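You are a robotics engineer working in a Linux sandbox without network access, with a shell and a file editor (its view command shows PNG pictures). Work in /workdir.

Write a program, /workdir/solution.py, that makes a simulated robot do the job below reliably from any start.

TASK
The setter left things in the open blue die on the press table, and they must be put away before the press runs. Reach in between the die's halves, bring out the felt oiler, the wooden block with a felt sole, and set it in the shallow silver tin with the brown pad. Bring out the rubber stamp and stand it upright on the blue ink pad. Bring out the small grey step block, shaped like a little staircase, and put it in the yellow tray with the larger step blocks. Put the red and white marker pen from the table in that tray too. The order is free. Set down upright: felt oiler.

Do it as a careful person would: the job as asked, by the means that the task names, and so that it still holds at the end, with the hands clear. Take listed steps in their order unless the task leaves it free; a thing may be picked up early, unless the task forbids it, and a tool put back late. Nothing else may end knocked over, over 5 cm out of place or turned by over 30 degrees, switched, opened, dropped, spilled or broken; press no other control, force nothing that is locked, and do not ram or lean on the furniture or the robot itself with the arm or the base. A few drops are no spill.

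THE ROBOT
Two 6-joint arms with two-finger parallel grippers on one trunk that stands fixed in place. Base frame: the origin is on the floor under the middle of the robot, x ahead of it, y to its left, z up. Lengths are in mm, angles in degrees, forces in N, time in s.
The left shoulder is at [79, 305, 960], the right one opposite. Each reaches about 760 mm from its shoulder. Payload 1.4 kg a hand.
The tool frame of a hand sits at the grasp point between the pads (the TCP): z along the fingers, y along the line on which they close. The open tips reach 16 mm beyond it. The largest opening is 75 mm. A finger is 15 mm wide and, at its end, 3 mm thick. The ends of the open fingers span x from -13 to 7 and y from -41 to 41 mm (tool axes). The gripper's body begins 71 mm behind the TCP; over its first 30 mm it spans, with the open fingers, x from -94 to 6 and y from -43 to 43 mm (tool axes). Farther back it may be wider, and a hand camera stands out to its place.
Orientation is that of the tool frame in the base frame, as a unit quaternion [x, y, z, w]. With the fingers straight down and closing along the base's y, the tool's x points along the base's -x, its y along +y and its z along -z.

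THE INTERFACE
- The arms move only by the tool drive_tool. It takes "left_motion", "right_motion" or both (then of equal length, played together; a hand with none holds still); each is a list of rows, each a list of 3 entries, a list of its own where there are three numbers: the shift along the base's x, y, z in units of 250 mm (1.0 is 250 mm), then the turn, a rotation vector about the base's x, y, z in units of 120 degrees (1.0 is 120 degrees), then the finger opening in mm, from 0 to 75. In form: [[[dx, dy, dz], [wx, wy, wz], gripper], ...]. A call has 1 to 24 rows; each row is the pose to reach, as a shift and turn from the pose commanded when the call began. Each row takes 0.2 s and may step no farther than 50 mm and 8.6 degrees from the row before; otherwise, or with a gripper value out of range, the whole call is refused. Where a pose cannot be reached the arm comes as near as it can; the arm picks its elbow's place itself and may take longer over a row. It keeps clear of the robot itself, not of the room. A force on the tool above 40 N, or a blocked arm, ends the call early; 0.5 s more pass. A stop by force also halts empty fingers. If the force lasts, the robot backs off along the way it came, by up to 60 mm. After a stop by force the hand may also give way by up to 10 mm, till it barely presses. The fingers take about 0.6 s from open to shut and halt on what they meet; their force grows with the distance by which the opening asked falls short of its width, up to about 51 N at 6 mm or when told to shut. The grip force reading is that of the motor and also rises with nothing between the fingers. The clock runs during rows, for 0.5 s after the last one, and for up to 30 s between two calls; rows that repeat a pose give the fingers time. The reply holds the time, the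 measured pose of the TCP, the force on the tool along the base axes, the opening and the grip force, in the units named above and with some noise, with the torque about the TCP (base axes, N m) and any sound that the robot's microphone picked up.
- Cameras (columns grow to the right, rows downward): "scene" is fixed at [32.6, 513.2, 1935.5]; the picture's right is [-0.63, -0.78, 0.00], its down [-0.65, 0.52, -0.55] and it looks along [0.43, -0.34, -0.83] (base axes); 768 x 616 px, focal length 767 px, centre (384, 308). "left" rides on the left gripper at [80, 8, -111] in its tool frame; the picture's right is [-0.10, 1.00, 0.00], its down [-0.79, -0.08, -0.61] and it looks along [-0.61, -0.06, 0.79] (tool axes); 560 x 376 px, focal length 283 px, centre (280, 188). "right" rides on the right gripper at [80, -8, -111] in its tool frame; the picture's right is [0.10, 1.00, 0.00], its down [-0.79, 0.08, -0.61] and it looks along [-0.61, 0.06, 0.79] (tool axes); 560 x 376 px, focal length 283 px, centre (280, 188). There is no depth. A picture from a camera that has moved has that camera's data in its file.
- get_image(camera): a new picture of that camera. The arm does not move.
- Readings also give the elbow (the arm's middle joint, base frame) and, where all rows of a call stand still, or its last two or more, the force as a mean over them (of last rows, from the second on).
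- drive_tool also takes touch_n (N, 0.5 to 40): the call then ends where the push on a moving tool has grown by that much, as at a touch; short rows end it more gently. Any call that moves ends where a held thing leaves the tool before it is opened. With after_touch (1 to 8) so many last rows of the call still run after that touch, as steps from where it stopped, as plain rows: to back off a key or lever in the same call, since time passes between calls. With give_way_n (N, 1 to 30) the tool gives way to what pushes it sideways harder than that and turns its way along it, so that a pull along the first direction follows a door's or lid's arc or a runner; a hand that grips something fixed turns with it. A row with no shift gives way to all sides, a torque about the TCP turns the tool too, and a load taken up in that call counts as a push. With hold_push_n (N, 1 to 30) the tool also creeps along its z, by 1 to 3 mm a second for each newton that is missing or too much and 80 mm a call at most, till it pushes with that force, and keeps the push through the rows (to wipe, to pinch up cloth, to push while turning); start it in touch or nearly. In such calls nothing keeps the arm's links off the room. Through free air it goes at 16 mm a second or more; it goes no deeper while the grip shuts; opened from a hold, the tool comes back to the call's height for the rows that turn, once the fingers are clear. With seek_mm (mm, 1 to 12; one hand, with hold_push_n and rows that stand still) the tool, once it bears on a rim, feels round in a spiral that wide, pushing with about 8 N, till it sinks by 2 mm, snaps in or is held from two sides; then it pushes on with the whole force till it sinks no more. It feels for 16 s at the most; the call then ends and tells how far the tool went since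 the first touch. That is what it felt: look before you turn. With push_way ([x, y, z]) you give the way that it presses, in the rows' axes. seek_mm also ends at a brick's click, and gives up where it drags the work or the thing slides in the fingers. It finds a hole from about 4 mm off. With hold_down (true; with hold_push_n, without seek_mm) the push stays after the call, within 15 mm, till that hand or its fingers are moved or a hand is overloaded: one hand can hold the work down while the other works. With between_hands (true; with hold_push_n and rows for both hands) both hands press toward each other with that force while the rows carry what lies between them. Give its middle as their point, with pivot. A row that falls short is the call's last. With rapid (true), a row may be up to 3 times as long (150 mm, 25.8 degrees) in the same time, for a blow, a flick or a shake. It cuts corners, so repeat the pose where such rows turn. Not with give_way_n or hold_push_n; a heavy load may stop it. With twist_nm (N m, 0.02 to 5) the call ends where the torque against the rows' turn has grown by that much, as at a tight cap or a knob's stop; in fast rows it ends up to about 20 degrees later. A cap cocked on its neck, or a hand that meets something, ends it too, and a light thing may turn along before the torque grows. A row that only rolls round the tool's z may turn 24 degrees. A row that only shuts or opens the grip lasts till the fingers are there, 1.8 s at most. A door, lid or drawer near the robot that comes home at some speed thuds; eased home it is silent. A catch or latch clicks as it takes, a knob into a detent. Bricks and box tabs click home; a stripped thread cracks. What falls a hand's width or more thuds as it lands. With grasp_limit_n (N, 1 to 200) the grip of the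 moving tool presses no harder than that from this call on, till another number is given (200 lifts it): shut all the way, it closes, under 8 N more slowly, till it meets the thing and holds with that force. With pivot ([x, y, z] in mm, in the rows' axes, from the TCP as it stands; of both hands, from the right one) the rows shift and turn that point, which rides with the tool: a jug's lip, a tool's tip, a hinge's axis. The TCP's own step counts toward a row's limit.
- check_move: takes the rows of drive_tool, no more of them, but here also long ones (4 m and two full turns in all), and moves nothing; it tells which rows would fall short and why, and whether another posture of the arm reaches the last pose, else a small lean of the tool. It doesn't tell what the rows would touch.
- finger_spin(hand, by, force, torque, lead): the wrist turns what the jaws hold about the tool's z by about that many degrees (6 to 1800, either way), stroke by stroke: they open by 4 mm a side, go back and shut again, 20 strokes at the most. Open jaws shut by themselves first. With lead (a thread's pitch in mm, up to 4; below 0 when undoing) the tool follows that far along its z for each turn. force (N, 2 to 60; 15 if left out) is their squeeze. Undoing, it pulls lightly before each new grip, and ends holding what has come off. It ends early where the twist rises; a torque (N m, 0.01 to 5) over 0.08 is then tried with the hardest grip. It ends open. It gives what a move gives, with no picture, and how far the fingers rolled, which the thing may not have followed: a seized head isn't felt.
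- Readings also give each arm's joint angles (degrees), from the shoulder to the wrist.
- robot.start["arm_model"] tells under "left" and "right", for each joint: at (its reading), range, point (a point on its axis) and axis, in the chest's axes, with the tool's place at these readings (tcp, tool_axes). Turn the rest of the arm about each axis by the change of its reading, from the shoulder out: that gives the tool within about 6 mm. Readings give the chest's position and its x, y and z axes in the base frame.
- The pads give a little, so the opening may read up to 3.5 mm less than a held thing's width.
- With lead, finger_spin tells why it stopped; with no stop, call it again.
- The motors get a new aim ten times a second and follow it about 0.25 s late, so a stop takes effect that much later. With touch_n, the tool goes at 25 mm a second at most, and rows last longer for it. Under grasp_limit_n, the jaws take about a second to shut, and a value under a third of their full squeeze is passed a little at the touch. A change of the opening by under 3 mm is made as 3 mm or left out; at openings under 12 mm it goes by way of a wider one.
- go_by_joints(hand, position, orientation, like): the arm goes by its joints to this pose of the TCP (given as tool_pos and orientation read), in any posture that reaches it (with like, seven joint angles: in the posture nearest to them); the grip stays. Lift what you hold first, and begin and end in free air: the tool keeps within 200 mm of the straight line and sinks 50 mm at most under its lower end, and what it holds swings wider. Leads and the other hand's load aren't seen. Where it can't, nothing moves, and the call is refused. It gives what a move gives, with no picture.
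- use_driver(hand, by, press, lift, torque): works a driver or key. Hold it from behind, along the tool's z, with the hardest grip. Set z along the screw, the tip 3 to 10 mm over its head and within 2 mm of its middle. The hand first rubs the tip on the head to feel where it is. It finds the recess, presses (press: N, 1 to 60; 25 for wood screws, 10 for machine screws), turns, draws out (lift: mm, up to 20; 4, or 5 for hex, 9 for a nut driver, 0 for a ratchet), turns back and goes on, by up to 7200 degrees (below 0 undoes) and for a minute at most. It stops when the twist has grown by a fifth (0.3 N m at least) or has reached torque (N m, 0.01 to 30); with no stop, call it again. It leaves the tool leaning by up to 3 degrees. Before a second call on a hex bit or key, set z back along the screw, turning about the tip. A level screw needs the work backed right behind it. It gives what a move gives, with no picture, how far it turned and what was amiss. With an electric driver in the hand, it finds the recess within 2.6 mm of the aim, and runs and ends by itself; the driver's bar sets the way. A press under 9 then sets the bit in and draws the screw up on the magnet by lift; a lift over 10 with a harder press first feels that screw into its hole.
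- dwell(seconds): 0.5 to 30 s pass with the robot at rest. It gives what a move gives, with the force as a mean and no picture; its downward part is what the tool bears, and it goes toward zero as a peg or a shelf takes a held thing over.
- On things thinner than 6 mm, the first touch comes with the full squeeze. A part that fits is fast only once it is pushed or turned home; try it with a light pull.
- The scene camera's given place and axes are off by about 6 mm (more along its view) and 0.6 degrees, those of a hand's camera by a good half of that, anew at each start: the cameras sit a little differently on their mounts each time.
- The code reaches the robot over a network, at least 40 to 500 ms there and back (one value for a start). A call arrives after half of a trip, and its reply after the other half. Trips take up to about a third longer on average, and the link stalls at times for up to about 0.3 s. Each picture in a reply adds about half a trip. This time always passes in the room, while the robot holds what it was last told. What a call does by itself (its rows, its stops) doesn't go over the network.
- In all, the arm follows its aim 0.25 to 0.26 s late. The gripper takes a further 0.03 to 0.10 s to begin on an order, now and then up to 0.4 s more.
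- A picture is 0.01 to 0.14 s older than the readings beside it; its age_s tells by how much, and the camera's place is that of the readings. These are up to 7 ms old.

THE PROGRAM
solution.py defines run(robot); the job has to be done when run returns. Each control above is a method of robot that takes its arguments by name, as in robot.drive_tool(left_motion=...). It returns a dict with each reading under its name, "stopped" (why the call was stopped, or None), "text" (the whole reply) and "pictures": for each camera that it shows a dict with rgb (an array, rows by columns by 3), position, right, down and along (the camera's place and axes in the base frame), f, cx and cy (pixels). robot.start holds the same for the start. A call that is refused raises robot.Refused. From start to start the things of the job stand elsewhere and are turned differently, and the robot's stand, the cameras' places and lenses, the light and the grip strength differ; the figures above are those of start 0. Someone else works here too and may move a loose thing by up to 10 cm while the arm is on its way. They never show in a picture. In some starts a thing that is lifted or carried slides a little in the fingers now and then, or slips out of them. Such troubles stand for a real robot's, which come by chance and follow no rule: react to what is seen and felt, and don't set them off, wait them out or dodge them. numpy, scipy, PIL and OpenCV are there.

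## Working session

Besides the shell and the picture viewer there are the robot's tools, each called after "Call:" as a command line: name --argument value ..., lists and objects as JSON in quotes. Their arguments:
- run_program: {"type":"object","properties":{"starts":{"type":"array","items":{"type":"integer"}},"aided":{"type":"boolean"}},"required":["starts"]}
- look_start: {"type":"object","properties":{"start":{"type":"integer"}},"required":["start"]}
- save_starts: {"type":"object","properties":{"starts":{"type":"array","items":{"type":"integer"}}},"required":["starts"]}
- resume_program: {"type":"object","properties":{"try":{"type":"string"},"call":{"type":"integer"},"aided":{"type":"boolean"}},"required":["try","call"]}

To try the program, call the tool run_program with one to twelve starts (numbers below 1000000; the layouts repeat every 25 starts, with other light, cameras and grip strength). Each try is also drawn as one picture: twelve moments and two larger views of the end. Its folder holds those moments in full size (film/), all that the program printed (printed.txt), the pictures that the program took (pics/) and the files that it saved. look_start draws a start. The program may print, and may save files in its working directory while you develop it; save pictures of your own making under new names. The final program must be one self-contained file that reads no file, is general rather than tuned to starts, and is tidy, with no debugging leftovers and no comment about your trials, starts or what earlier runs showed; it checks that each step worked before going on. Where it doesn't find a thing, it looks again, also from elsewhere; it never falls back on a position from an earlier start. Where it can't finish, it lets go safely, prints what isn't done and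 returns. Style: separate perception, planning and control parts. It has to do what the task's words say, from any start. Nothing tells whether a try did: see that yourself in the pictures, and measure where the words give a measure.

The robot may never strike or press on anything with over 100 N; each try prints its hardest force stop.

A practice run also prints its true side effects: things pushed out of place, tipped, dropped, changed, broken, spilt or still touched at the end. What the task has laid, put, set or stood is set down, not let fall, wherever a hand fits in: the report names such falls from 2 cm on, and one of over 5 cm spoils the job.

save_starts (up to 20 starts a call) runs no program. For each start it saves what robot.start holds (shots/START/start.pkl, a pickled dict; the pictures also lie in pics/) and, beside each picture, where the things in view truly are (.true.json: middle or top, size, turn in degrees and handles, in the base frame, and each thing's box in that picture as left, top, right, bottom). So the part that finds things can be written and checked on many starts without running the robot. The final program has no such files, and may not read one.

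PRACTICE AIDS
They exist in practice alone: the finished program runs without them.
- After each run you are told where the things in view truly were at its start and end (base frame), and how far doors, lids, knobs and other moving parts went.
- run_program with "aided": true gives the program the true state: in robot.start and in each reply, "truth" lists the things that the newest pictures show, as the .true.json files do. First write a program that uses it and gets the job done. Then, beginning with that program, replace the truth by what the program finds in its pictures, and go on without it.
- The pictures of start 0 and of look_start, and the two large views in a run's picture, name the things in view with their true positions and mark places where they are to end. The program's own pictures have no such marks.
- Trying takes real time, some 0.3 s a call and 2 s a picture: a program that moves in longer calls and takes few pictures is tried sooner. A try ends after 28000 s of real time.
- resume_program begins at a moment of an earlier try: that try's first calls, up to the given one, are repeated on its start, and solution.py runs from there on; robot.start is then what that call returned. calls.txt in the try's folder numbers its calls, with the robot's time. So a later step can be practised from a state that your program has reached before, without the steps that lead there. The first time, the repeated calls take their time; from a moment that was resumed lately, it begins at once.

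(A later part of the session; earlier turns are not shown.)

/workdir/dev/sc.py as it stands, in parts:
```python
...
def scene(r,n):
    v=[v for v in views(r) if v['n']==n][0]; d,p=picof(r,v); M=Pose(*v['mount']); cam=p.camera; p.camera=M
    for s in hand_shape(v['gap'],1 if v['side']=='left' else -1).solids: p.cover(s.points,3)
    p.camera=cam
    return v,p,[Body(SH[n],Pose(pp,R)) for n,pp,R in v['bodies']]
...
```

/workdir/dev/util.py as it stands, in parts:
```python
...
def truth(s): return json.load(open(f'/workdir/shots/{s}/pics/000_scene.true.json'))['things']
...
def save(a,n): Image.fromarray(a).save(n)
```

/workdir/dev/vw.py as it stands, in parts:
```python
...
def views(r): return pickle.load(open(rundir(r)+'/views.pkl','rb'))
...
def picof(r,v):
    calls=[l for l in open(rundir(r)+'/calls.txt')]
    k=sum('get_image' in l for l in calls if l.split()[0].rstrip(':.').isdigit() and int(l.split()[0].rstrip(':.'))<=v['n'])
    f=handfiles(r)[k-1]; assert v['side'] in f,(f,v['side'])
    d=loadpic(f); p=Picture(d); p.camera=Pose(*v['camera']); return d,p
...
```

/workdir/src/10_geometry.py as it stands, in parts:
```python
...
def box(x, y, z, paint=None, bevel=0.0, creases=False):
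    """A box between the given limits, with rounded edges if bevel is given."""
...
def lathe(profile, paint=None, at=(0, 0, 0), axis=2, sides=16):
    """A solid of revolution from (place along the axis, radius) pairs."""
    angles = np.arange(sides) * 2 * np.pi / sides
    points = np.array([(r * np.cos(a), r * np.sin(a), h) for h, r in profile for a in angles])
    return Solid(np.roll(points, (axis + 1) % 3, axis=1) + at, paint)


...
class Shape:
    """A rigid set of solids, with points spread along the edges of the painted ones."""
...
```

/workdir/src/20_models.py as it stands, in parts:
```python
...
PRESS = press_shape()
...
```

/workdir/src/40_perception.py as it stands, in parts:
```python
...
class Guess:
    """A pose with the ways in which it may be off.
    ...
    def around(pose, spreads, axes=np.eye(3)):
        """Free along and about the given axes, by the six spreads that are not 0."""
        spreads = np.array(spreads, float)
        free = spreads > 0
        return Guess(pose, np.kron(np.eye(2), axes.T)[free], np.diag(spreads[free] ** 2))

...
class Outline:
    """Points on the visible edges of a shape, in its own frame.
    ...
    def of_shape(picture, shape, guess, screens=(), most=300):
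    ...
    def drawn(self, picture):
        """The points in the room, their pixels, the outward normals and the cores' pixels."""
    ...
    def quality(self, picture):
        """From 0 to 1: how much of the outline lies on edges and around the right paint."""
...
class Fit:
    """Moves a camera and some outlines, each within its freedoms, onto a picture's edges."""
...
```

```bash
cd /workdir; ls; ls runs | tail -20; cat dev/lib.py dev/vw.py dev/sc.py dev/tp.py dev/mont.py; ls shots | head -40
```

```text
dev
m0.png
m1.png
m2.png
m3.png
pics
runs
shots
solution.py
src
start0
tab.py
002_start1
004_start0
005_start0
006_start0
007_start25
008_start25
009_start0
010_start2
011_start2
012_start2
012_start4
import glob as _g
for _f in sorted(_g.glob('/workdir/src/[0-9]*.py')): exec(compile(open(_f).read(),_f,'exec'))
import sys,time,pickle,json,glob,os
from util import load,truth,starts,loadpic,crop,save
np.set_printoptions(precision=1,suppress=True,linewidth=200,legacy='1.25')
def log(*a): print(*a)
# usage: vw.py run n1,n2,.. [cols] [scale] [overlay]
from lib import *
from PIL import Image
SH={k.name:k for k in (*LOOSE,LARGE_BLOCK,PRESS)}
def rundir(r):
    a,_,b=str(r).partition(':'); return glob.glob(f'/workdir/runs/{int(a):03d}_start{b}*')[0]
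def views(r): return pickle.load(open(rundir(r)+'/views.pkl','rb'))
def handfiles(r): return sorted(f for f in glob.glob(rundir(r)+'/pics/*.png') if not os.path.basename(f).startswith('000'))
def picof(r,v):
    calls=[l for l in open(rundir(r)+'/calls.txt')]
    k=sum('get_image' in l for l in calls if l.split()[0].rstrip(':.').isdigit() and int(l.split()[0].rstrip(':.'))<=v['n'])
    f=handfiles(r)[k-1]; assert v['side'] in f,(f,v['side'])
    d=loadpic(f); p=Picture(d); p.camera=Pose(*v['camera']); return d,p
def draw(r,v,k=1.0,ov=1):
    d,p=picof(r,v); a=((d['rgb']/255.)**.75*255).astype(np.uint8); a=cv2.resize(a,None,fx=k,fy=k,interpolation=cv2.INTER_CUBIC)
    B=[Body(SH[n],Pose(pp,R)) for n,pp,R in v['bodies']]
    if v['held']: B.append(Body(SH[v['held'][0]],p.camera@Pose(*v['mount']).inverse()@Pose(*v['held'][1:])))
    for b in B if ov else []:
        o=Outline.of_shape(p,b.shape,Guess(b.pose),[c for c in B if c is not b],most=400)
        if len(o):
            c=(0,255,0) if b.shape.name in v['seen'] else (255,0,255) if v['held'] and b is B[-1] else (255,160,0)
            for u in o.drawn(p)[1]: cv2.circle(a,tuple(((u+.5)*k).astype(int)),0 if k<1.3 else 1,c,-1)
    a=np.ascontiguousarray(a[::-1,::-1]); cv2.putText(a,str(v['n']),(5,18),0,.6,(255,255,0)); return a
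if __name__=='__main__':
    r=sys.argv[1]; V={v['n']:v for v in views(r)}; ns=eval('['+sys.argv[2]+']'); cols=int(sys.argv[3]) if len(sys.argv)>3 else 2
    k=float(sys.argv[4]) if len(sys.argv)>4 else 1.; ov=int(sys.argv[5]) if len(sys.argv)>5 else 1
    ims=[draw(r,V[n],k,ov) for n in ns]; ims+=[0*ims[0]]*(-len(ims)%cols)
    save(np.vstack([np.hstack(ims[i:i+cols]) for i in range(0,len(ims),cols)]),'/workdir/dev/a.png')
from vw import *
def scene(r,n):
    v=[v for v in views(r) if v['n']==n][0]; d,p=picof(r,v); M=Pose(*v['mount']); cam=p.camera; p.camera=M
    for s in hand_shape(v['gap'],1 if v['side']=='left' else -1).solids: p.cover(s.points,3)
    p.camera=cam
    return v,p,[Body(SH[n],Pose(pp,R)) for n,pp,R in v['bodies']]
if __name__=='__main__':
  for n in (42,44,49,52):
    v,p,B=scene(11,n); S=[b for b in B if b.shape is not BLOCK]; pl=level_places(S); t0=time.time()
    print(n,p.camera.p,np.array(likely_places(p,BLOCK,pl,S,10)).round().tolist())
    m=match(p,BLOCK,Pose([694,24,1110],about_z(-90)),S); print('  true',m.quality,m.share,m.pose.p)
    m=search(p,BLOCK,pl,S,BLOCK.rests[:1],10); print('  found',m.quality,m.share,m.pose.p,heading(m.pose.R[:,0]),time.time()-t0)
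from ts import *
class R:
    def __init__(s,d): s.start=d
def setup(s):
    d=load(s); arms=[Arm(R(d),h) for h in('left','right')]; T=truth(s)
    st=[t for t in T if t['name']=='rubber stamp'][0]['centre']
    room=Room(Body(PRESS,Pose([st[0]-90,st[1],900])))
    for t in T:
        if 'centre' not in t: continue
        if t['name'] in KINDS: room.things[KINDS[t['name']]]=Body(KINDS[t['name']],tpose(t))
        if t['name']=='large step block': room.blocks.append(Body(LARGE_BLOCK,tpose(t)))
    for k,dy,dx in((OILER,100,-3),(BLOCK,-110,0)): room.things[k]=Body(k,Pose([st[0]+dx,st[1]+dy,1110],about_z(-90)))
    for a in arms: a.mount=Pose([80,8*a.mirror,-111],np.array([[-.098*a.mirror,-.787,-.609],[.995,-.078*a.mirror,-.06*a.mirror],[0,-.612,.791]]))
    return room,arms,Planner(room,arms)
def lean(T): return round(np.degrees(np.arccos(-T.R[2,2])))
if __name__=='__main__':
  for s in eval(sys.argv[1]):
    room,arms,pl=setup(s); print('start',s,room.press.pose.p,len(room.blocks))
    for k in CARRIED:
        if k not in room.things or HOMES[k] not in room.things: print('  ',k.name,'unknown'); continue
        for step in range(3):
            t0=time.time(); g=pl.goals(k,HOMES[k]); th=room.things[k]
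            for stops in range(2):
                m=pl.first_move(th,g,stops)
                if m: break
            if not m: print('  ',k.name,'NONE',len(g.poses),[len(pl.picks(a,th)) for a in arms],f'{time.time()-t0:.0f}s'); break
            a,b=th.pose@k.grips[m.grip],m.place@k.grips[m.grip]
            print('  ',k.name.split()[-1],stops,m.arm.side,f'{m.cost:.0f}','lean',lean(a),lean(b),'to',m.place.p.round(),m.arm.joints_for(a).round()[2:],m.arm.joints_for(b).round()[2:],f'{time.time()-t0:.0f}s',flush=True)
            room.things[k]=Body(k,m.place)
            if not stops: break
import sys,glob,numpy as np,cv2
from PIL import Image
def mont(files,out,cols=3,k=1.0,gam=.8):
    ims=[]
    for f in files:
        a=np.array(Image.open(f).convert('RGB'))
        if 'scene' not in f and 'film' not in f: a=a[::-1,::-1]
        a=((a/255.)**gam*255).astype(np.uint8)
        s=k*560/a.shape[1]
        a=cv2.resize(a,None,fx=s,fy=s,interpolation=cv2.INTER_CUBIC if s>1 else cv2.INTER_AREA)
        cv2.putText(a,f.split('/')[-1],(5,15),0,.5,(255,255,0)); ims.append(a)
    h=max(a.shape[0] for a in ims); w=max(a.shape[1] for a in ims); rows=(len(ims)+cols-1)//cols
    M=np.zeros((h*rows,w*cols,3),np.uint8)
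    for i,a in enumerate(ims): M[i//cols*h:i//cols*h+a.shape[0],i%cols*w:i%cols*w+a.shape[1]]=a
    Image.fromarray(M).save(out)
if __name__=='__main__':
    mont(sys.argv[3:],'/workdir/dev/a.png',int(sys.argv[1]),float(sys.argv[2]))
0
1
10
11
12
13
14
15
16
17
18
19
2
20
21
22
23
24
25
26
27
28
29
3
30
32
33
34
35
36
37
38
39
4
5
7
8
9
```

```bash
cd /workdir/dev; export OMP_NUM_THREADS=1 OPENBLAS_NUM_THREADS=1; timeout 200 python vw.py 12:4 93,95,155,159,165,174 2 1.4 1; cp a.png b.png;  timeout 200 python vw.py 12:4 93,95,155,159,165,174 2 1.4 0; grep -n "view\|see \|miss\|register\|PLAN\|SETB" ../runs/012_start4/log.txt | sed 's/err \[[^]]*\]//' | cut -c1-220 | sed -n 60,200p
```

```text
142:[60 243s]   see felt oiler 0.49 0.21
143:[60 243s]   see small step block 0.76 1.0
144:[60 243s]   view right True  [('block', [-2.0, -3.0, 0.0])]
166:[74 284s]   register 0.83 176 [-0.2 -0.  -0.2  0.  -0.3  0.2  0.9  0.9 -0.6]
167:[74 284s]   miss yellow tray 0.58 0.46
168:[74 284s]   see yellow tray 0.46 0.65
169:[74 284s]   view right True  []
173:[76 292s]   register 0.74 262 [ 0.1 -0.3 -0.2  0.2  0.1  0.1 -0.6  1.   0.5]
174:[76 292s]   miss yellow tray 0.0 0.0
175:[76 292s]   see yellow tray 0.77 0.55
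176:[76 292s]   see ink pad 0.82 0.06
177:[76 292s]   see marker pen 0.72 0.83
179:[76 292s]   view right True  [('tray', [-9.0, 2.0, 0.0]), ('pen', [-6.0, -1.0, 2.0])]
183:[78 302s]   register 0.83 223 [ 0.2 -0.2  0.1  0.3 -0.1 -0.3  0.5 -0.6  0.5]
184:[78 302s]   see yellow tray 0.79 0.43
185:[78 302s]   see marker pen 0.87 1.0
187:[78 302s]   view right True  [('tray', [-2.0, -1.0, 0.0]), ('pen', [-1.0, -6.0, 2.0])]
208:[91 334s]   register 0.74 120 [-0.1 -0.2  0.2  0.1 -0.2  0.4  0.4 -1.   0.5]
209:[91 334s]   see yellow tray 0.74 0.45
210:[91 334s]   see small step block 0.61 0.64
211:[91 334s]   view right True  [('tray', [-2.0, -4.0, 0.0])]
213:[91 334s] PLAN felt oiler 1 right 45.8 [403.2 201.9 900. ] [ 18.5  47.   47.   -4.  107.2  -0. ] [ 68.7  49.   94.1 -53.1 144.3   0. ]
216:[93 345s]   register 0.32 171 [ 0.8  0.3  0.   0.5  0.2 -0.7 -2.6  1.1  0.7]
217:[93 345s]   see felt oiler 0.77 0.7
218:[93 345s]   view right False  [('oiler', [-0.0, -9.0, 0.0])]
221:[95 351s]   register 0.42 185 [ 0.9 -0.   0.   0.2 -0.   0.1 -1.4 -0.5  0.7]
222:[95 351s]   miss felt oiler 0.58 0.85
223:[95 351s]   see felt oiler 0.63 0.81
224:[95 351s]   view right False  [('oiler', [5.0, -14.0, 0.0])]
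249:[112 398s]   register 0.29 228 [ 0.9  0.1  0.2  0.6  0.5 -1.8 -2.   0.4  1.4]
250:[112 398s]   view right False  []
251:[113 398s]   see yellow tray 0.74 1.0
252:[113 398s]   see ink pad 0.89 1.0
253:[113 398s]   see oil tin 0.95 1.0
254:[113 398s]   see marker pen 0.95 0.77
255:[113 398s]   see small step block 0.61 0.92
268:[119 417s] PLAN felt oiler 0 left 8.0 [446.3 -17.2 910.5] [  6.6  10.5 106.1  49.2  57.6 -64.8] [ 43.8  33.6  73.   45.2 111.7  34.6]
275:[125 448s]   register 0.85 220 [-0.2 -1.6 -0.7 -2.2 -1.1 -2.3 -4.3  3.8 -1.5]
276:[125 448s]   see yellow tray 0.8 0.96
277:[125 448s]   see ink pad 0.47 1.0
278:[125 448s]   see oil tin 0.52 1.0
279:[125 448s]   see felt oiler 0.9 0.79
280:[125 448s]   view left True  [('tray', [2.0, -8.0, 0.0]), ('oiler', [5.0, -2.0, 0.0])]
283:[127 453s]   register 0.84 238 [ 0.1  0.1  0.3 -0.2 -0.1  0.1 -0.6  0.1  0. ]
284:[127 453s]   see yellow tray 0.85 0.95
285:[127 453s]   miss ink pad 0.27 1.0
286:[127 453s]   see ink pad 0.13 0.9
287:[127 453s]   miss oil tin 0.33 1.0
288:[127 453s]   see oil tin 0.3 1.0
289:[127 453s]   see felt oiler 0.89 1.0
290:[127 453s]   view left True  [('tray', [2.0, -7.0, 0.0]), ('oiler', [5.0, -2.0, 0.0])]
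311:[140 488s]   register 0.82 261 [ 0.2  1.6 -0.5 -0.3  0.2 -0.2 -3.7 -1.   0.2]
312:[140 488s]   see ink pad 0.57 0.31
313:[140 488s]   see oil tin 0.93 0.44
314:[140 488s]   view left True  [('tin', [5.0, 0.0, 0.0])]
330:[150 509s]   register 0.85 258 [-0.   0.3 -0.3  0.1  0.  -0.  -1.1 -0.5  0. ]
331:[150 509s]   see ink pad 0.79 0.48
332:[150 509s]   see oil tin 0.85 0.75
333:[150 509s]   see felt oiler 0.93 1.0
334:[150 509s]   view left True  [('pad', [5.0, 2.0, -1.0]), ('tin', [5.0, -0.0, 0.0]), ('oiler', [8.0, -1.0, -2.0])]
341:[155 531s]   register 0.7 297 [ 0.8 -0.4  0.1  1.   0.6 -0.  -0.4  1.4  2.3]
342:[155 531s]   miss rubber stamp 0.0 0.0
343:[155 531s]   see rubber stamp 0.6 1.0
344:[155 531s]   view right True  []
347:[157 536s]   register 0.6 223 [-0.   0.1 -0.1  0.   0.  -0.1  0.   0.6  0.5]
348:[157 536s]   miss rubber stamp 0.0 0.0
349:[157 536s]   see rubber stamp 0.62 1.0
350:[157 536s]   view right True  [('stamp', [-11.0, -4.0, 0.0])]
353:[159 541s]   register 0.59 299 [ 0.2 -0.2  0.1 -0.   0.1  0.2  0.8  0.4  0.3]
354:[159 541s]   miss rubber stamp 0.57 1.0
355:[159 541s]   see rubber stamp 0.57 1.0
356:[159 541s]   view right True  []
359:[161 546s]   register 0.68 271 [-0.1  0.1 -0.1  0.2  0.2 -0.1 -0.3  0.7  0.9]
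360:[161 546s]   miss rubber stamp 0.0 0.0
361:[161 546s]   see rubber stamp 0.68 1.0
362:[161 546s]   view right True  [('stamp', [-13.0, -3.0, 0.0])]
365:[163 552s]   register 0.59 299 [ 0.3  0.1 -0.2  0.3  0.2 -0.4 -0.6 -0.1 -0.5]
366:[163 552s]   see rubber stamp 0.63 1.0
367:[163 552s]   view right True  [('stamp', [3.0, -2.0, 0.0])]
368:[163 552s] PLAN rubber stamp 1 right 37.2 [ 397.8 -323.   900. ] [ 8.  41.9 50.3 -2.3 99.5 -0. ] [-10.5  -8.4 175.  -76.6  80.1  -0. ]
371:[165 561s]   register 0.51 276 [-0.   0.6 -0.5 -0.1  0.1  0.1  1.2  0.  -1.3]
372:[165 561s]   miss rubber stamp 0.57 0.28
373:[165 561s]   see rubber stamp 0.6 0.28
374:[165 561s]   view right True  []
375:[165 561s] SETBACK the rubber stamp is not where it was
379:[168 568s]   register 0.47 300 [ 0.  -0.5 -0.3  0.5 -0.1  0.1 -0.4  0.8 -0.8]
380:[168 568s]   miss rubber stamp 0.0 0.0
381:[168 568s]   see rubber stamp 0.54 1.0
382:[168 568s]   view right True  []
385:[171 579s]   see yellow tray 0.77 1.0
386:[171 579s]   see ink pad 0.87 1.0
387:[171 579s]   see oil tin 0.93 1.0
388:[171 579s]   see marker pen 0.95 0.76
389:[171 579s]   see felt oiler 0.96 1.0
390:[171 579s]   miss rubber stamp 0.0 0.0
391:[171 579s]   see rubber stamp 0.84 0.41
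392:[171 579s]   see small step block 0.62 0.93
396:[174 592s]   register 0.49 276 [-0.2  0.1  0.   0.   0.1  0.1 -0.1  0.3 -0.1]
397:[174 592s]   see rubber stamp 0.66 1.0
398:[174 592s]   view right True  [('stamp', [-18.0, -3.0, 0.0])]
399:[174 592s] PLAN rubber stamp 1 right 23.6 [ 408.9 -713.2  900. ] [ 5.7 37.  53.4  4.6 90.  -0. ] [-59.1  27.5 119.9 -51.7  61.6  -2.7]
402:[176 602s]   register 0.49 279 [-0.1 -0.   0.3 -0.2  0.   0.2  0.3 -0.5 -0.3]
403:[176 602s]   miss rubber stamp 0.74 0.26
404:[176 602s]   see rubber stamp 0.75 0.27
405:[176 602s]   view right True  []
406:[176 602s] SETBACK the rubber stamp is not where it was
410:[179 609s]   register 0.45 289 [ 0.3 -0.3 -0.2  0.2 -0.   0.  -0.2  0.4 -0.1]
411:[179 609s]   miss rubber stamp 0.0 0.0
412:[179 609s]   see rubber stamp 0.56 1.0
413:[179 609s]   view right True  []
416:[182 621s]   see yellow tray 0.77 1.0
417:[182 621s]   see ink pad 0.87 1.0
418:[182 621s]   see oil tin 0.95 1.0
419:[182 621s]   see marker pen 0.93 0.84
420:[182 621s]   see felt oiler 0.97 1.0
421:[182 621s]   miss rubber stamp 0.0 0.0
422:[182 621s]   see rubber stamp 0.82 0.44
423:[182 621s]   see small step block 0.6 0.94
427:[185 634s]   register 0.47 276 [-0.2  0.2  0.1  0.   0.1 -0.1  0.2  0.4 -0. ]
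428:[185 634s]   miss rubber stamp 0.62 1.0
429:[185 634s]   see rubber stamp 0.62 1.0
430:[185 634s]   view right True  [('stamp', [-10.0, -2.0, 0.0])]
431:[185 634s] PLAN rubber stamp 1 right 24.8 [ 412.8 -323.2  900. ] [ 3.5 40.4 47.5  7.1 80.7 -0.8] [ 13.   -7.6 163.6 -59.1 133.4   4.7]
434:[187 646s]   register 0.5 292 [-0.1  0.   0.3 -0.3 -0.1  0.3  0.  -0.9 -0.3]
435:[187 646s]   miss rubber stamp 0.81 0.28
436:[187 646s]   see rubber stamp 0.8 0.29
437:[187 646s]   view right True  []
438:[187 646s] SETBACK the rubber stamp is not where it was
442:[190 653s]   register 0.46 269 [ 0.1 -0.4 -0.2  0.2  0.1 -0.1 -0.1 -0.4 -0.3]
443:[190 653s]   miss rubber stamp 0.0 0.0
444:[190 653s]   see rubber stamp 0.59 1.0
445:[190 653s]   view right True  []
448:[193 664s]   see yellow tray 0.79 1.0
449:[193 664s]   see ink pad 0.87 1.0
450:[193 664s]   see oil tin 0.95 1.0
451:[193 664s]   see marker pen 0.94 0.83
452:[193 664s]   see felt oiler 0.97 1.0
453:[193 664s]   miss rubber stamp 0.0 0.0
454:[193 664s]   see rubber stamp 0.83 0.41
455:[193 664s]   see small step block 0.62 0.94
459:[196 677s]   register 0.48 276 [ 0.   0.2  0.1  0.   0.1 -0.1  0.3  0.2 -0. ]
```

View /workdir/dev/b.png

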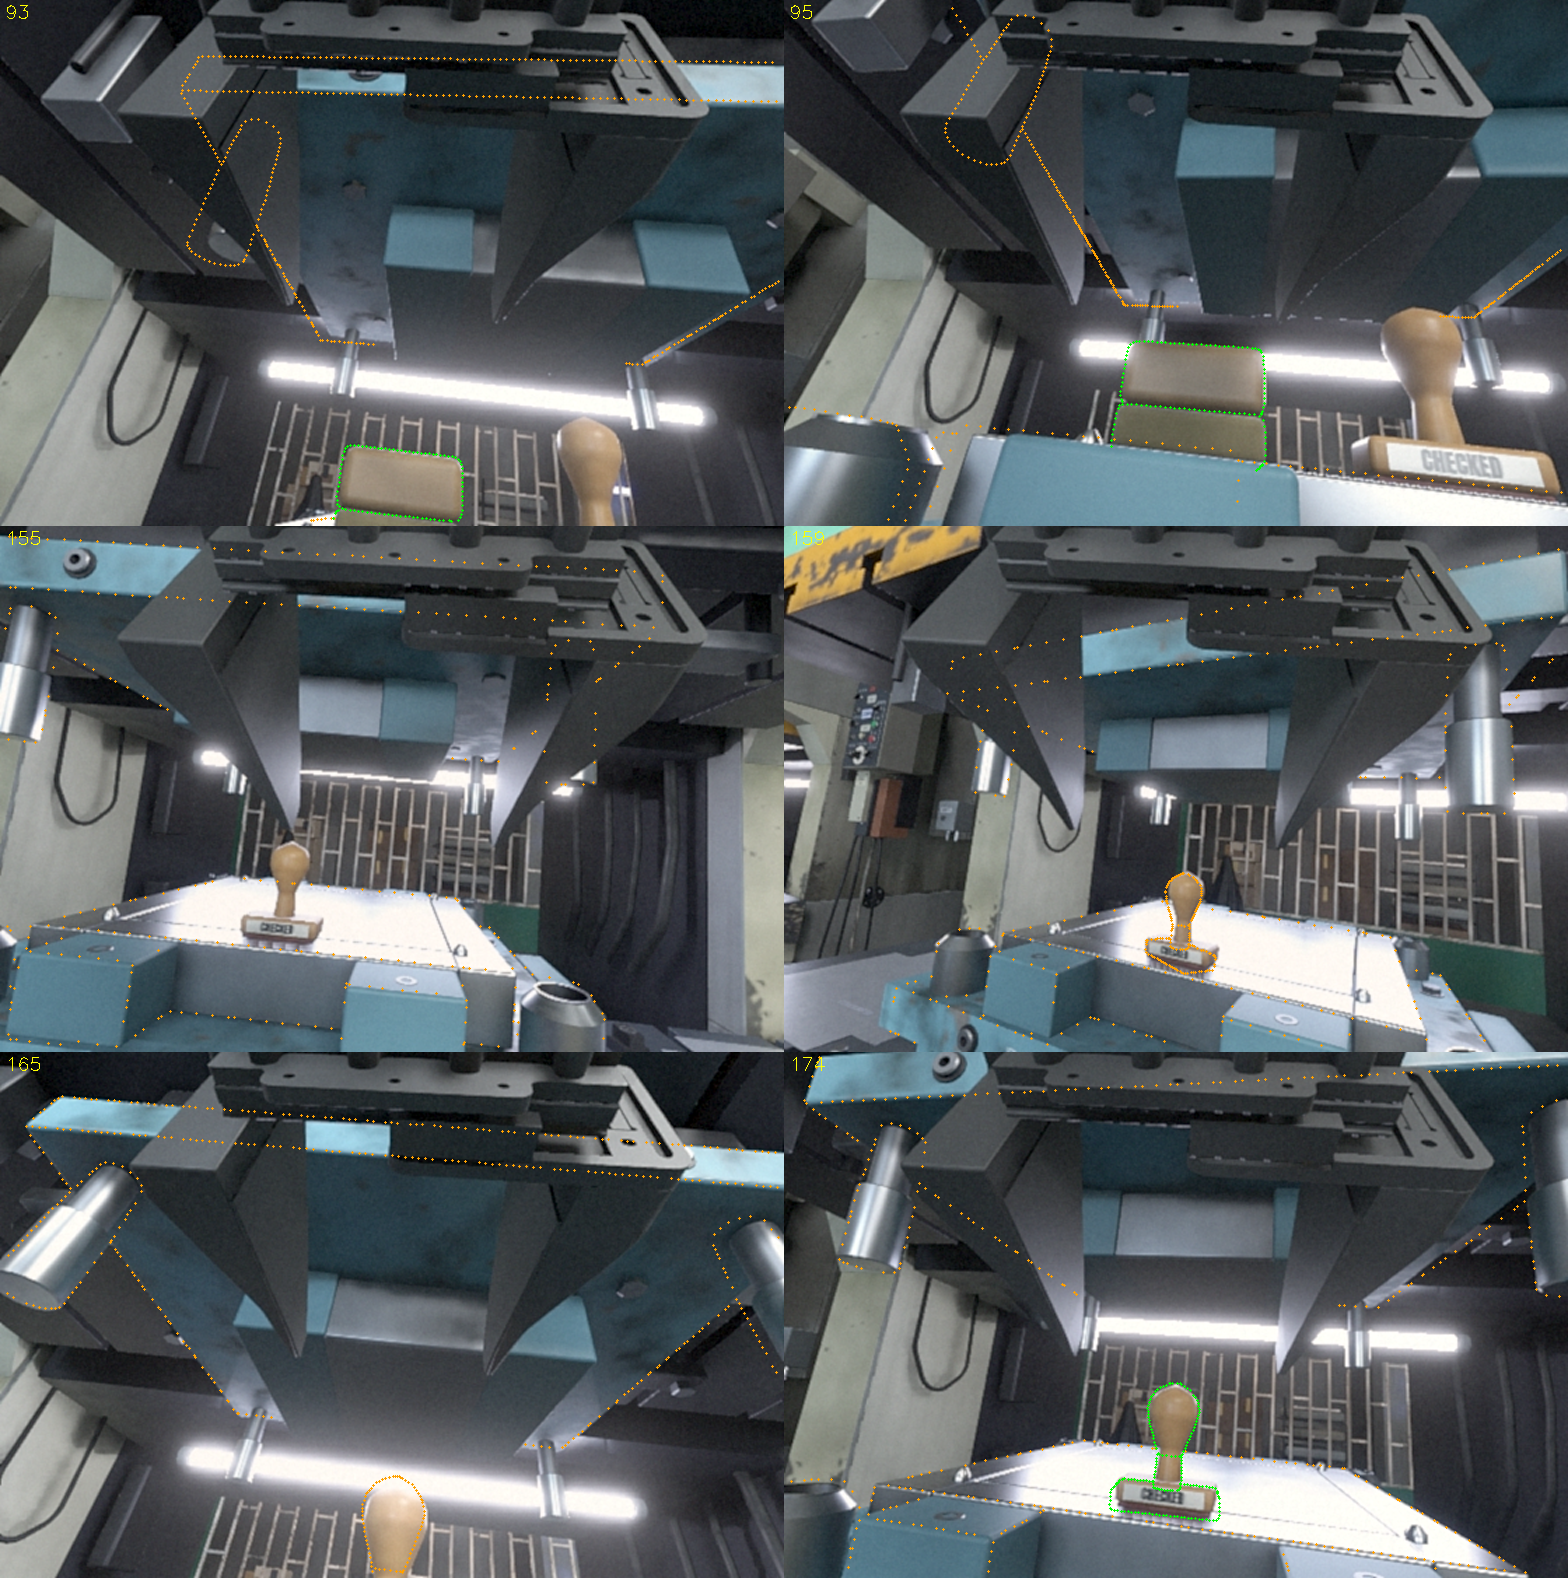

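```bash
cd /workdir/dev; export OMP_NUM_THREADS=1 OPENBLAS_NUM_THREADS=1; cat util.py; python - <<'E'
from sc import *
import json
for s in (0,4):
  for t in truth(s):
    print(t)
V=views('12:4')
print([v['n'] for v in V])
v=[v for v in V if v['n']==174][0]; print(v['truth']['rubber stamp'], v['bodies'][0])
E
```

```text
import json,glob,pickle,numpy as np,cv2
from PIL import Image
def load(s): return pickle.load(open(f'/workdir/shots/{s}/start.pkl','rb'))
def truth(s): return json.load(open(f'/workdir/shots/{s}/pics/000_scene.true.json'))['things']
def starts(): return sorted(int(p.split('/')[-1]) for p in glob.glob('/workdir/shots/*'))
def proj(p,X):
    X=np.asarray(X,float)-p['position']
    z=X@np.array(p['along'])
    return np.stack([p['cx']+p['f']*(X@np.array(p['right']))/z,p['cy']+p['f']*(X@np.array(p['down']))/z],-1)
def ray(p,u,v):
    d=np.array(p['along'])+(u-p['cx'])/p['f']*np.array(p['right'])+(v-p['cy'])/p['f']*np.array(p['down'])
    return d/np.linalg.norm(d)
def onz(p,u,v,z):
    d=ray(p,u,v); return np.array(p['position'])+d*(z-p['position'][2])/d[2]
def loadpic(path):
    p=json.load(open(path.replace('.png','.json')))
    p={k:(np.array(v) if isinstance(v,list) else v) for k,v in p.items()}
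    p['rgb']=np.array(Image.open(path).convert('RGB')); return p
def crop(rgb,x0,y0,x1,y1,k,gam=1.0,grid=0):
    c=rgb[y0:y1,x0:x1].astype(np.float32)/255
    c=(c**gam*255).astype(np.uint8)
    c=cv2.resize(c,None,fx=k,fy=k,interpolation=cv2.INTER_CUBIC)
    if grid:
        for x in range((x0//grid+1)*grid,x1,grid):
            cv2.line(c,(int((x-x0)*k),0),(int((x-x0)*k),8),(255,255,0)); cv2.putText(c,str(x),(int((x-x0)*k),20),0,.4,(255,255,0))
        for y in range((y0//grid+1)*grid,y1,grid):
            cv2.line(c,(0,int((y-y0)*k)),(8,int((y-y0)*k)),(255,255,0)); cv2.putText(c,str(y),(10,int((y-y0)*k)),0,.4,(255,255,0))
    return c
def save(a,n): Image.fromarray(a).save(n)
{'name': 'felt oiler', 'centre': [737.0, 380.0, 1133.0], 'size': [60.0, 45.0, 46.0], 'yaw': -90.0, 'tilt': 0, 'foot_top_z': [1110.0, 1156.0], 'box': [95, 210, 156, 269]}
{'name': 'oil tin', 'top': [440.0, 450.0, 904.0], 'size': [114.0, 84.0], 'yaw': -90.0}
{'name': 'rubber stamp', 'centre': [740.0, 280.0, 1149.0], 'size': [62.0, 32.0, 78.0], 'yaw': -90.0, 'tilt': 0, 'foot_top_z': [1110.0, 1188.0], 'handles': [[740.0, 280.0, 1171.0]], 'box': [167, 171, 217, 228]}
{'name': 'small step block', 'centre': [740.0, 170.0, 1127.0], 'size': [51.0, 32.0, 34.0], 'yaw': -90.0, 'tilt': 0, 'foot_top_z': [1110.0, 1144.0], 'box': [238, 146, 280, 190]}
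{'name': 'parts tray', 'centre': [450.0, 50.0, 937.0], 'size': [160.0, 220.0, 75.0], 'yaw': -90.0, 'tilt': 0, 'foot_top_z': [900.0, 975.0], 'box': [360, 244, 537, 416]}
{'name': 'marker pen', 'centre': [578.0, 415.0, 909.0], 'size': [135.0, 20.0, 18.0], 'yaw': -79.0, 'tilt': 0, 'foot_top_z': [900.0, 918.0], 'box': [159, 377, 235, 449]}
{'name': 'ink pad', 'centre': [421.0, 287.0, 908.0], 'size': [110.0, 144.0, 16.0], 'yaw': -69.0, 'tilt': 0, 'foot_top_z': [900.0, 916.0], 'box': [282, 389, 395, 458]}
{'name': 'oil pad tin', 'centre': [440.0, 450.0, 908.0], 'size': [120.0, 90.0, 16.0], 'yaw': -90.0, 'tilt': 0, 'foot_top_z': [900.0, 916.0], 'box': [175, 458, 274, 550]}
{'name': 'large step block', 'centre': [400.0, 87.0, 924.0], 'size': [60.0, 32.0, 40.0], 'yaw': -95.0, 'tilt': 0, 'foot_top_z': [904.0, 944.0], 'box': [431, 345, 471, 386]}
{'name': 'large step block', 'centre': [400.0, 12.0, 924.0], 'size': [60.0, 32.0, 40.0], 'yaw': -91.0, 'tilt': 0, 'foot_top_z': [904.0, 944.0], 'box': [462, 318, 508, 366]}
{'name': 'large step block', 'centre': [480.0, 87.0, 924.0], 'size': [60.0, 32.0, 40.0], 'yaw': -81.0, 'tilt': 0, 'foot_top_z': [904.0, 944.0], 'box': [399, 309, 435, 351]}
{'name': 'large step block', 'centre': [480.0, 12.0, 924.0], 'size': [60.0, 32.0, 40.0], 'yaw': -83.0, 'tilt': 0, 'foot_top_z': [904.0, 944.0], 'box': [431, 284, 471, 332]}
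{'name': 'spanner', 'centre': [670.0, -530.0, 904.0], 'size': [239.0, 30.0, 9.0], 'yaw': -82.0, 'tilt': 0, 'foot_top_z': [898.0, 909.0], 'handles': [[669.0, -531.0, 904.0]], 'box': [556, 73, 633, 138]}
{'name': 'clamp nut', 'centre': [662.0, 622.0, 946.0], 'size': [28.0, 25.0, 16.0], 'yaw': -90.0, 'tilt': 0, 'foot_top_z': [938.0, 954.0], 'box': [19, 431, 45, 453]}
{'name': 'felt oiler', 'centre': [737.0, -120.0, 1133.0], 'size': [60.0, 45.0, 46.0], 'yaw': -90.0, 'tilt': 0, 'foot_top_z': [1110.0, 1156.0], 'box': [342, 85, 390, 134]}
{'name': 'oil tin', 'top': [443.0, -21.0, 904.0], 'size': [114.0, 84.0], 'yaw': -2.0}
{'name': 'rubber stamp', 'centre': [740.0, -220.0, 1149.0], 'size': [62.0, 32.0, 78.0], 'yaw': -90.0, 'tilt': 0, 'foot_top_z': [1110.0, 1188.0], 'handles': [[740.0, -220.0, 1171.0]], 'box': [417, 72, 466, 122]}
{'name': 'ink pad', 'top': [404.0, -220.0, 914.0], 'size': [96.0, 58.0], 'yaw': -90.0}
{'name': 'small step block', 'centre': [740.0, -330.0, 1127.0], 'size': [51.0, 32.0, 34.0], 'yaw': -90.0, 'tilt': 0, 'foot_top_z': [1110.0, 1144.0], 'box': [502, 80, 547, 117]}
{'name': 'parts tray', 'centre': [443.0, -469.0, 937.0], 'size': [160.0, 220.0, 75.0], 'yaw': -100.0, 'tilt': 0, 'foot_top_z': [900.0, 975.0], 'box': [569, 258, 701, 430]}
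{'name': 'marker pen', 'centre': [554.0, -199.0, 909.0], 'size': [135.0, 20.0, 18.0], 'yaw': 104.0, 'tilt': 0, 'foot_top_z': [900.0, 918.0], 'box': [388, 277, 477, 314]}
{'name': 'ink pad', 'centre': [440.0, -220.0, 908.0], 'size': [110.0, 144.0, 16.0], 'yaw': -90.0, 'tilt': 0, 'foot_top_z': [900.0, 916.0], 'box': [412, 317, 495, 420]}
{'name': 'large step block', 'centre': [400.0, -424.0, 924.0], 'size': [60.0, 32.0, 40.0], 'yaw': -104.0, 'tilt': 0, 'foot_top_z': [904.0, 944.0], 'box': [580, 367, 627, 397]}
{'name': 'large step block', 'centre': [387.0, -498.0, 924.0], 'size': [60.0, 32.0, 40.0], 'yaw': -101.0, 'tilt': 0, 'foot_top_z': [904.0, 944.0], 'box': [629, 370, 680, 400]}
{'name': 'large step block', 'centre': [479.0, -437.0, 924.0], 'size': [60.0, 32.0, 40.0], 'yaw': -91.0, 'tilt': 0, 'foot_top_z': [904.0, 944.0], 'box': [581, 310, 627, 342]}
{'name': 'large step block', 'centre': [466.0, -511.0, 924.0], 'size': [60.0, 32.0, 40.0], 'yaw': -92.0, 'tilt': 0, 'foot_top_z': [904.0, 944.0], 'box': [627, 315, 680, 346]}
{'name': 'oil pad tin', 'centre': [443.0, -21.0, 908.0], 'size': [120.0, 90.0, 16.0], 'yaw': -2.0, 'tilt': 0, 'foot_top_z': [900.0, 916.0], 'box': [285, 334, 349, 418]}
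{'name': 'strap clamp', 'centre': [660.0, 400.0, 910.0], 'size': [110.0, 42.0, 20.0], 'yaw': -86.0, 'tilt': 0, 'foot_top_z': [900.0, 920.0], 'box': [0, 241, 72, 280]}
{'name': 'front heel block', 'centre': [662.0, 205.0, 909.0], 'size': [30.0, 50.0, 18.0], 'yaw': -90.0, 'tilt': 0, 'foot_top_z': [900.0, 918.0], 'box': [150, 240, 173, 267]}
{'name': 'front die strap', 'centre': [662.0, 140.0, 928.0], 'size': [160.0, 42.0, 20.0], 'yaw': -90.0, 'tilt': 0, 'foot_top_z': [918.0, 938.0], 'box': [147, 222, 256, 260]}
[13, 15, 32, 35, 37, 49, 52, 54, 56, 58, 60, 74, 76, 78, 91, 93, 95, 112, 125, 127, 140, 150, 155, 157, 159, 161, 163, 165, 168, 174, 176, 179, 185, 187, 190, 196, 198, 201, 207]
(array([ 740., -220., 1149.]), -90.0, 0) ('press', array([ 651.9, -220.6,  900. ]), array([[ 1.,  0.,  0.],
       [-0.,  1.,  0.],
       [ 0.,  0.,  1.]]))
```

```bash
cd /workdir/dev; export OMP_NUM_THREADS=1 OPENBLAS_NUM_THREADS=1; cat > up.py <<'E'
from sc import *
def ov(r,ns,shape,k=1.4,cols=2,fitit=False):
    ims=[]
    for n in ns:
        v,p,B=scene(r,n); d,_=picof(r,v)
        a=((d['rgb']/255.)**.6*255).astype(np.uint8); a=cv2.resize(a,None,fx=k,fy=k,interpolation=cv2.INTER_CUBIC)
        st=v['truth']['rubber stamp'][0]; P=B[0].pose
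        if fitit:
            cam=Guess.around(p.camera,[6,6,6,1,1,1]); 
            for stage in (Fit.coarse,Fit.fine):
                o=Outline.of_shape(p,shape,Guess(P),B[1:],most=600); stage(Fit(p,cam,[o]))
            print(n,cam.value,round(o.quality(p),2))
        o=Outline.of_shape(p,shape,Guess(P),B[1:],most=1200)
        for u in o.drawn(p)[1]: cv2.circle(a,tuple(((u+.5)*k).astype(int)),1,(255,160,0),-1)
        a=np.ascontiguousarray(a[::-1,::-1]); cv2.putText(a,str(n),(5,18),0,.6,(255,255,0)); ims.append(a)
    ims+=[0*ims[0]]*(-len(ims)%cols)
    save(np.vstack([np.hstack(ims[i:i+cols]) for i in range(0,len(ims),cols)]),'/workdir/dev/a.png')
if __name__=='__main__':
    S=[s for s in PRESS.solids]
    S[7]=box((108,360),(-138,138),(386,448),"plain",creases=True)
    S+=[lathe([(349,16.4),(400,16.4),(448,14)],"plain",(425,s*207,0)) for s in(-1,1)]
    ov('12:4',[93,95,155,159,165,174],Shape('press',S,4.0))
E
python up.py
```

```text
(no output)
```

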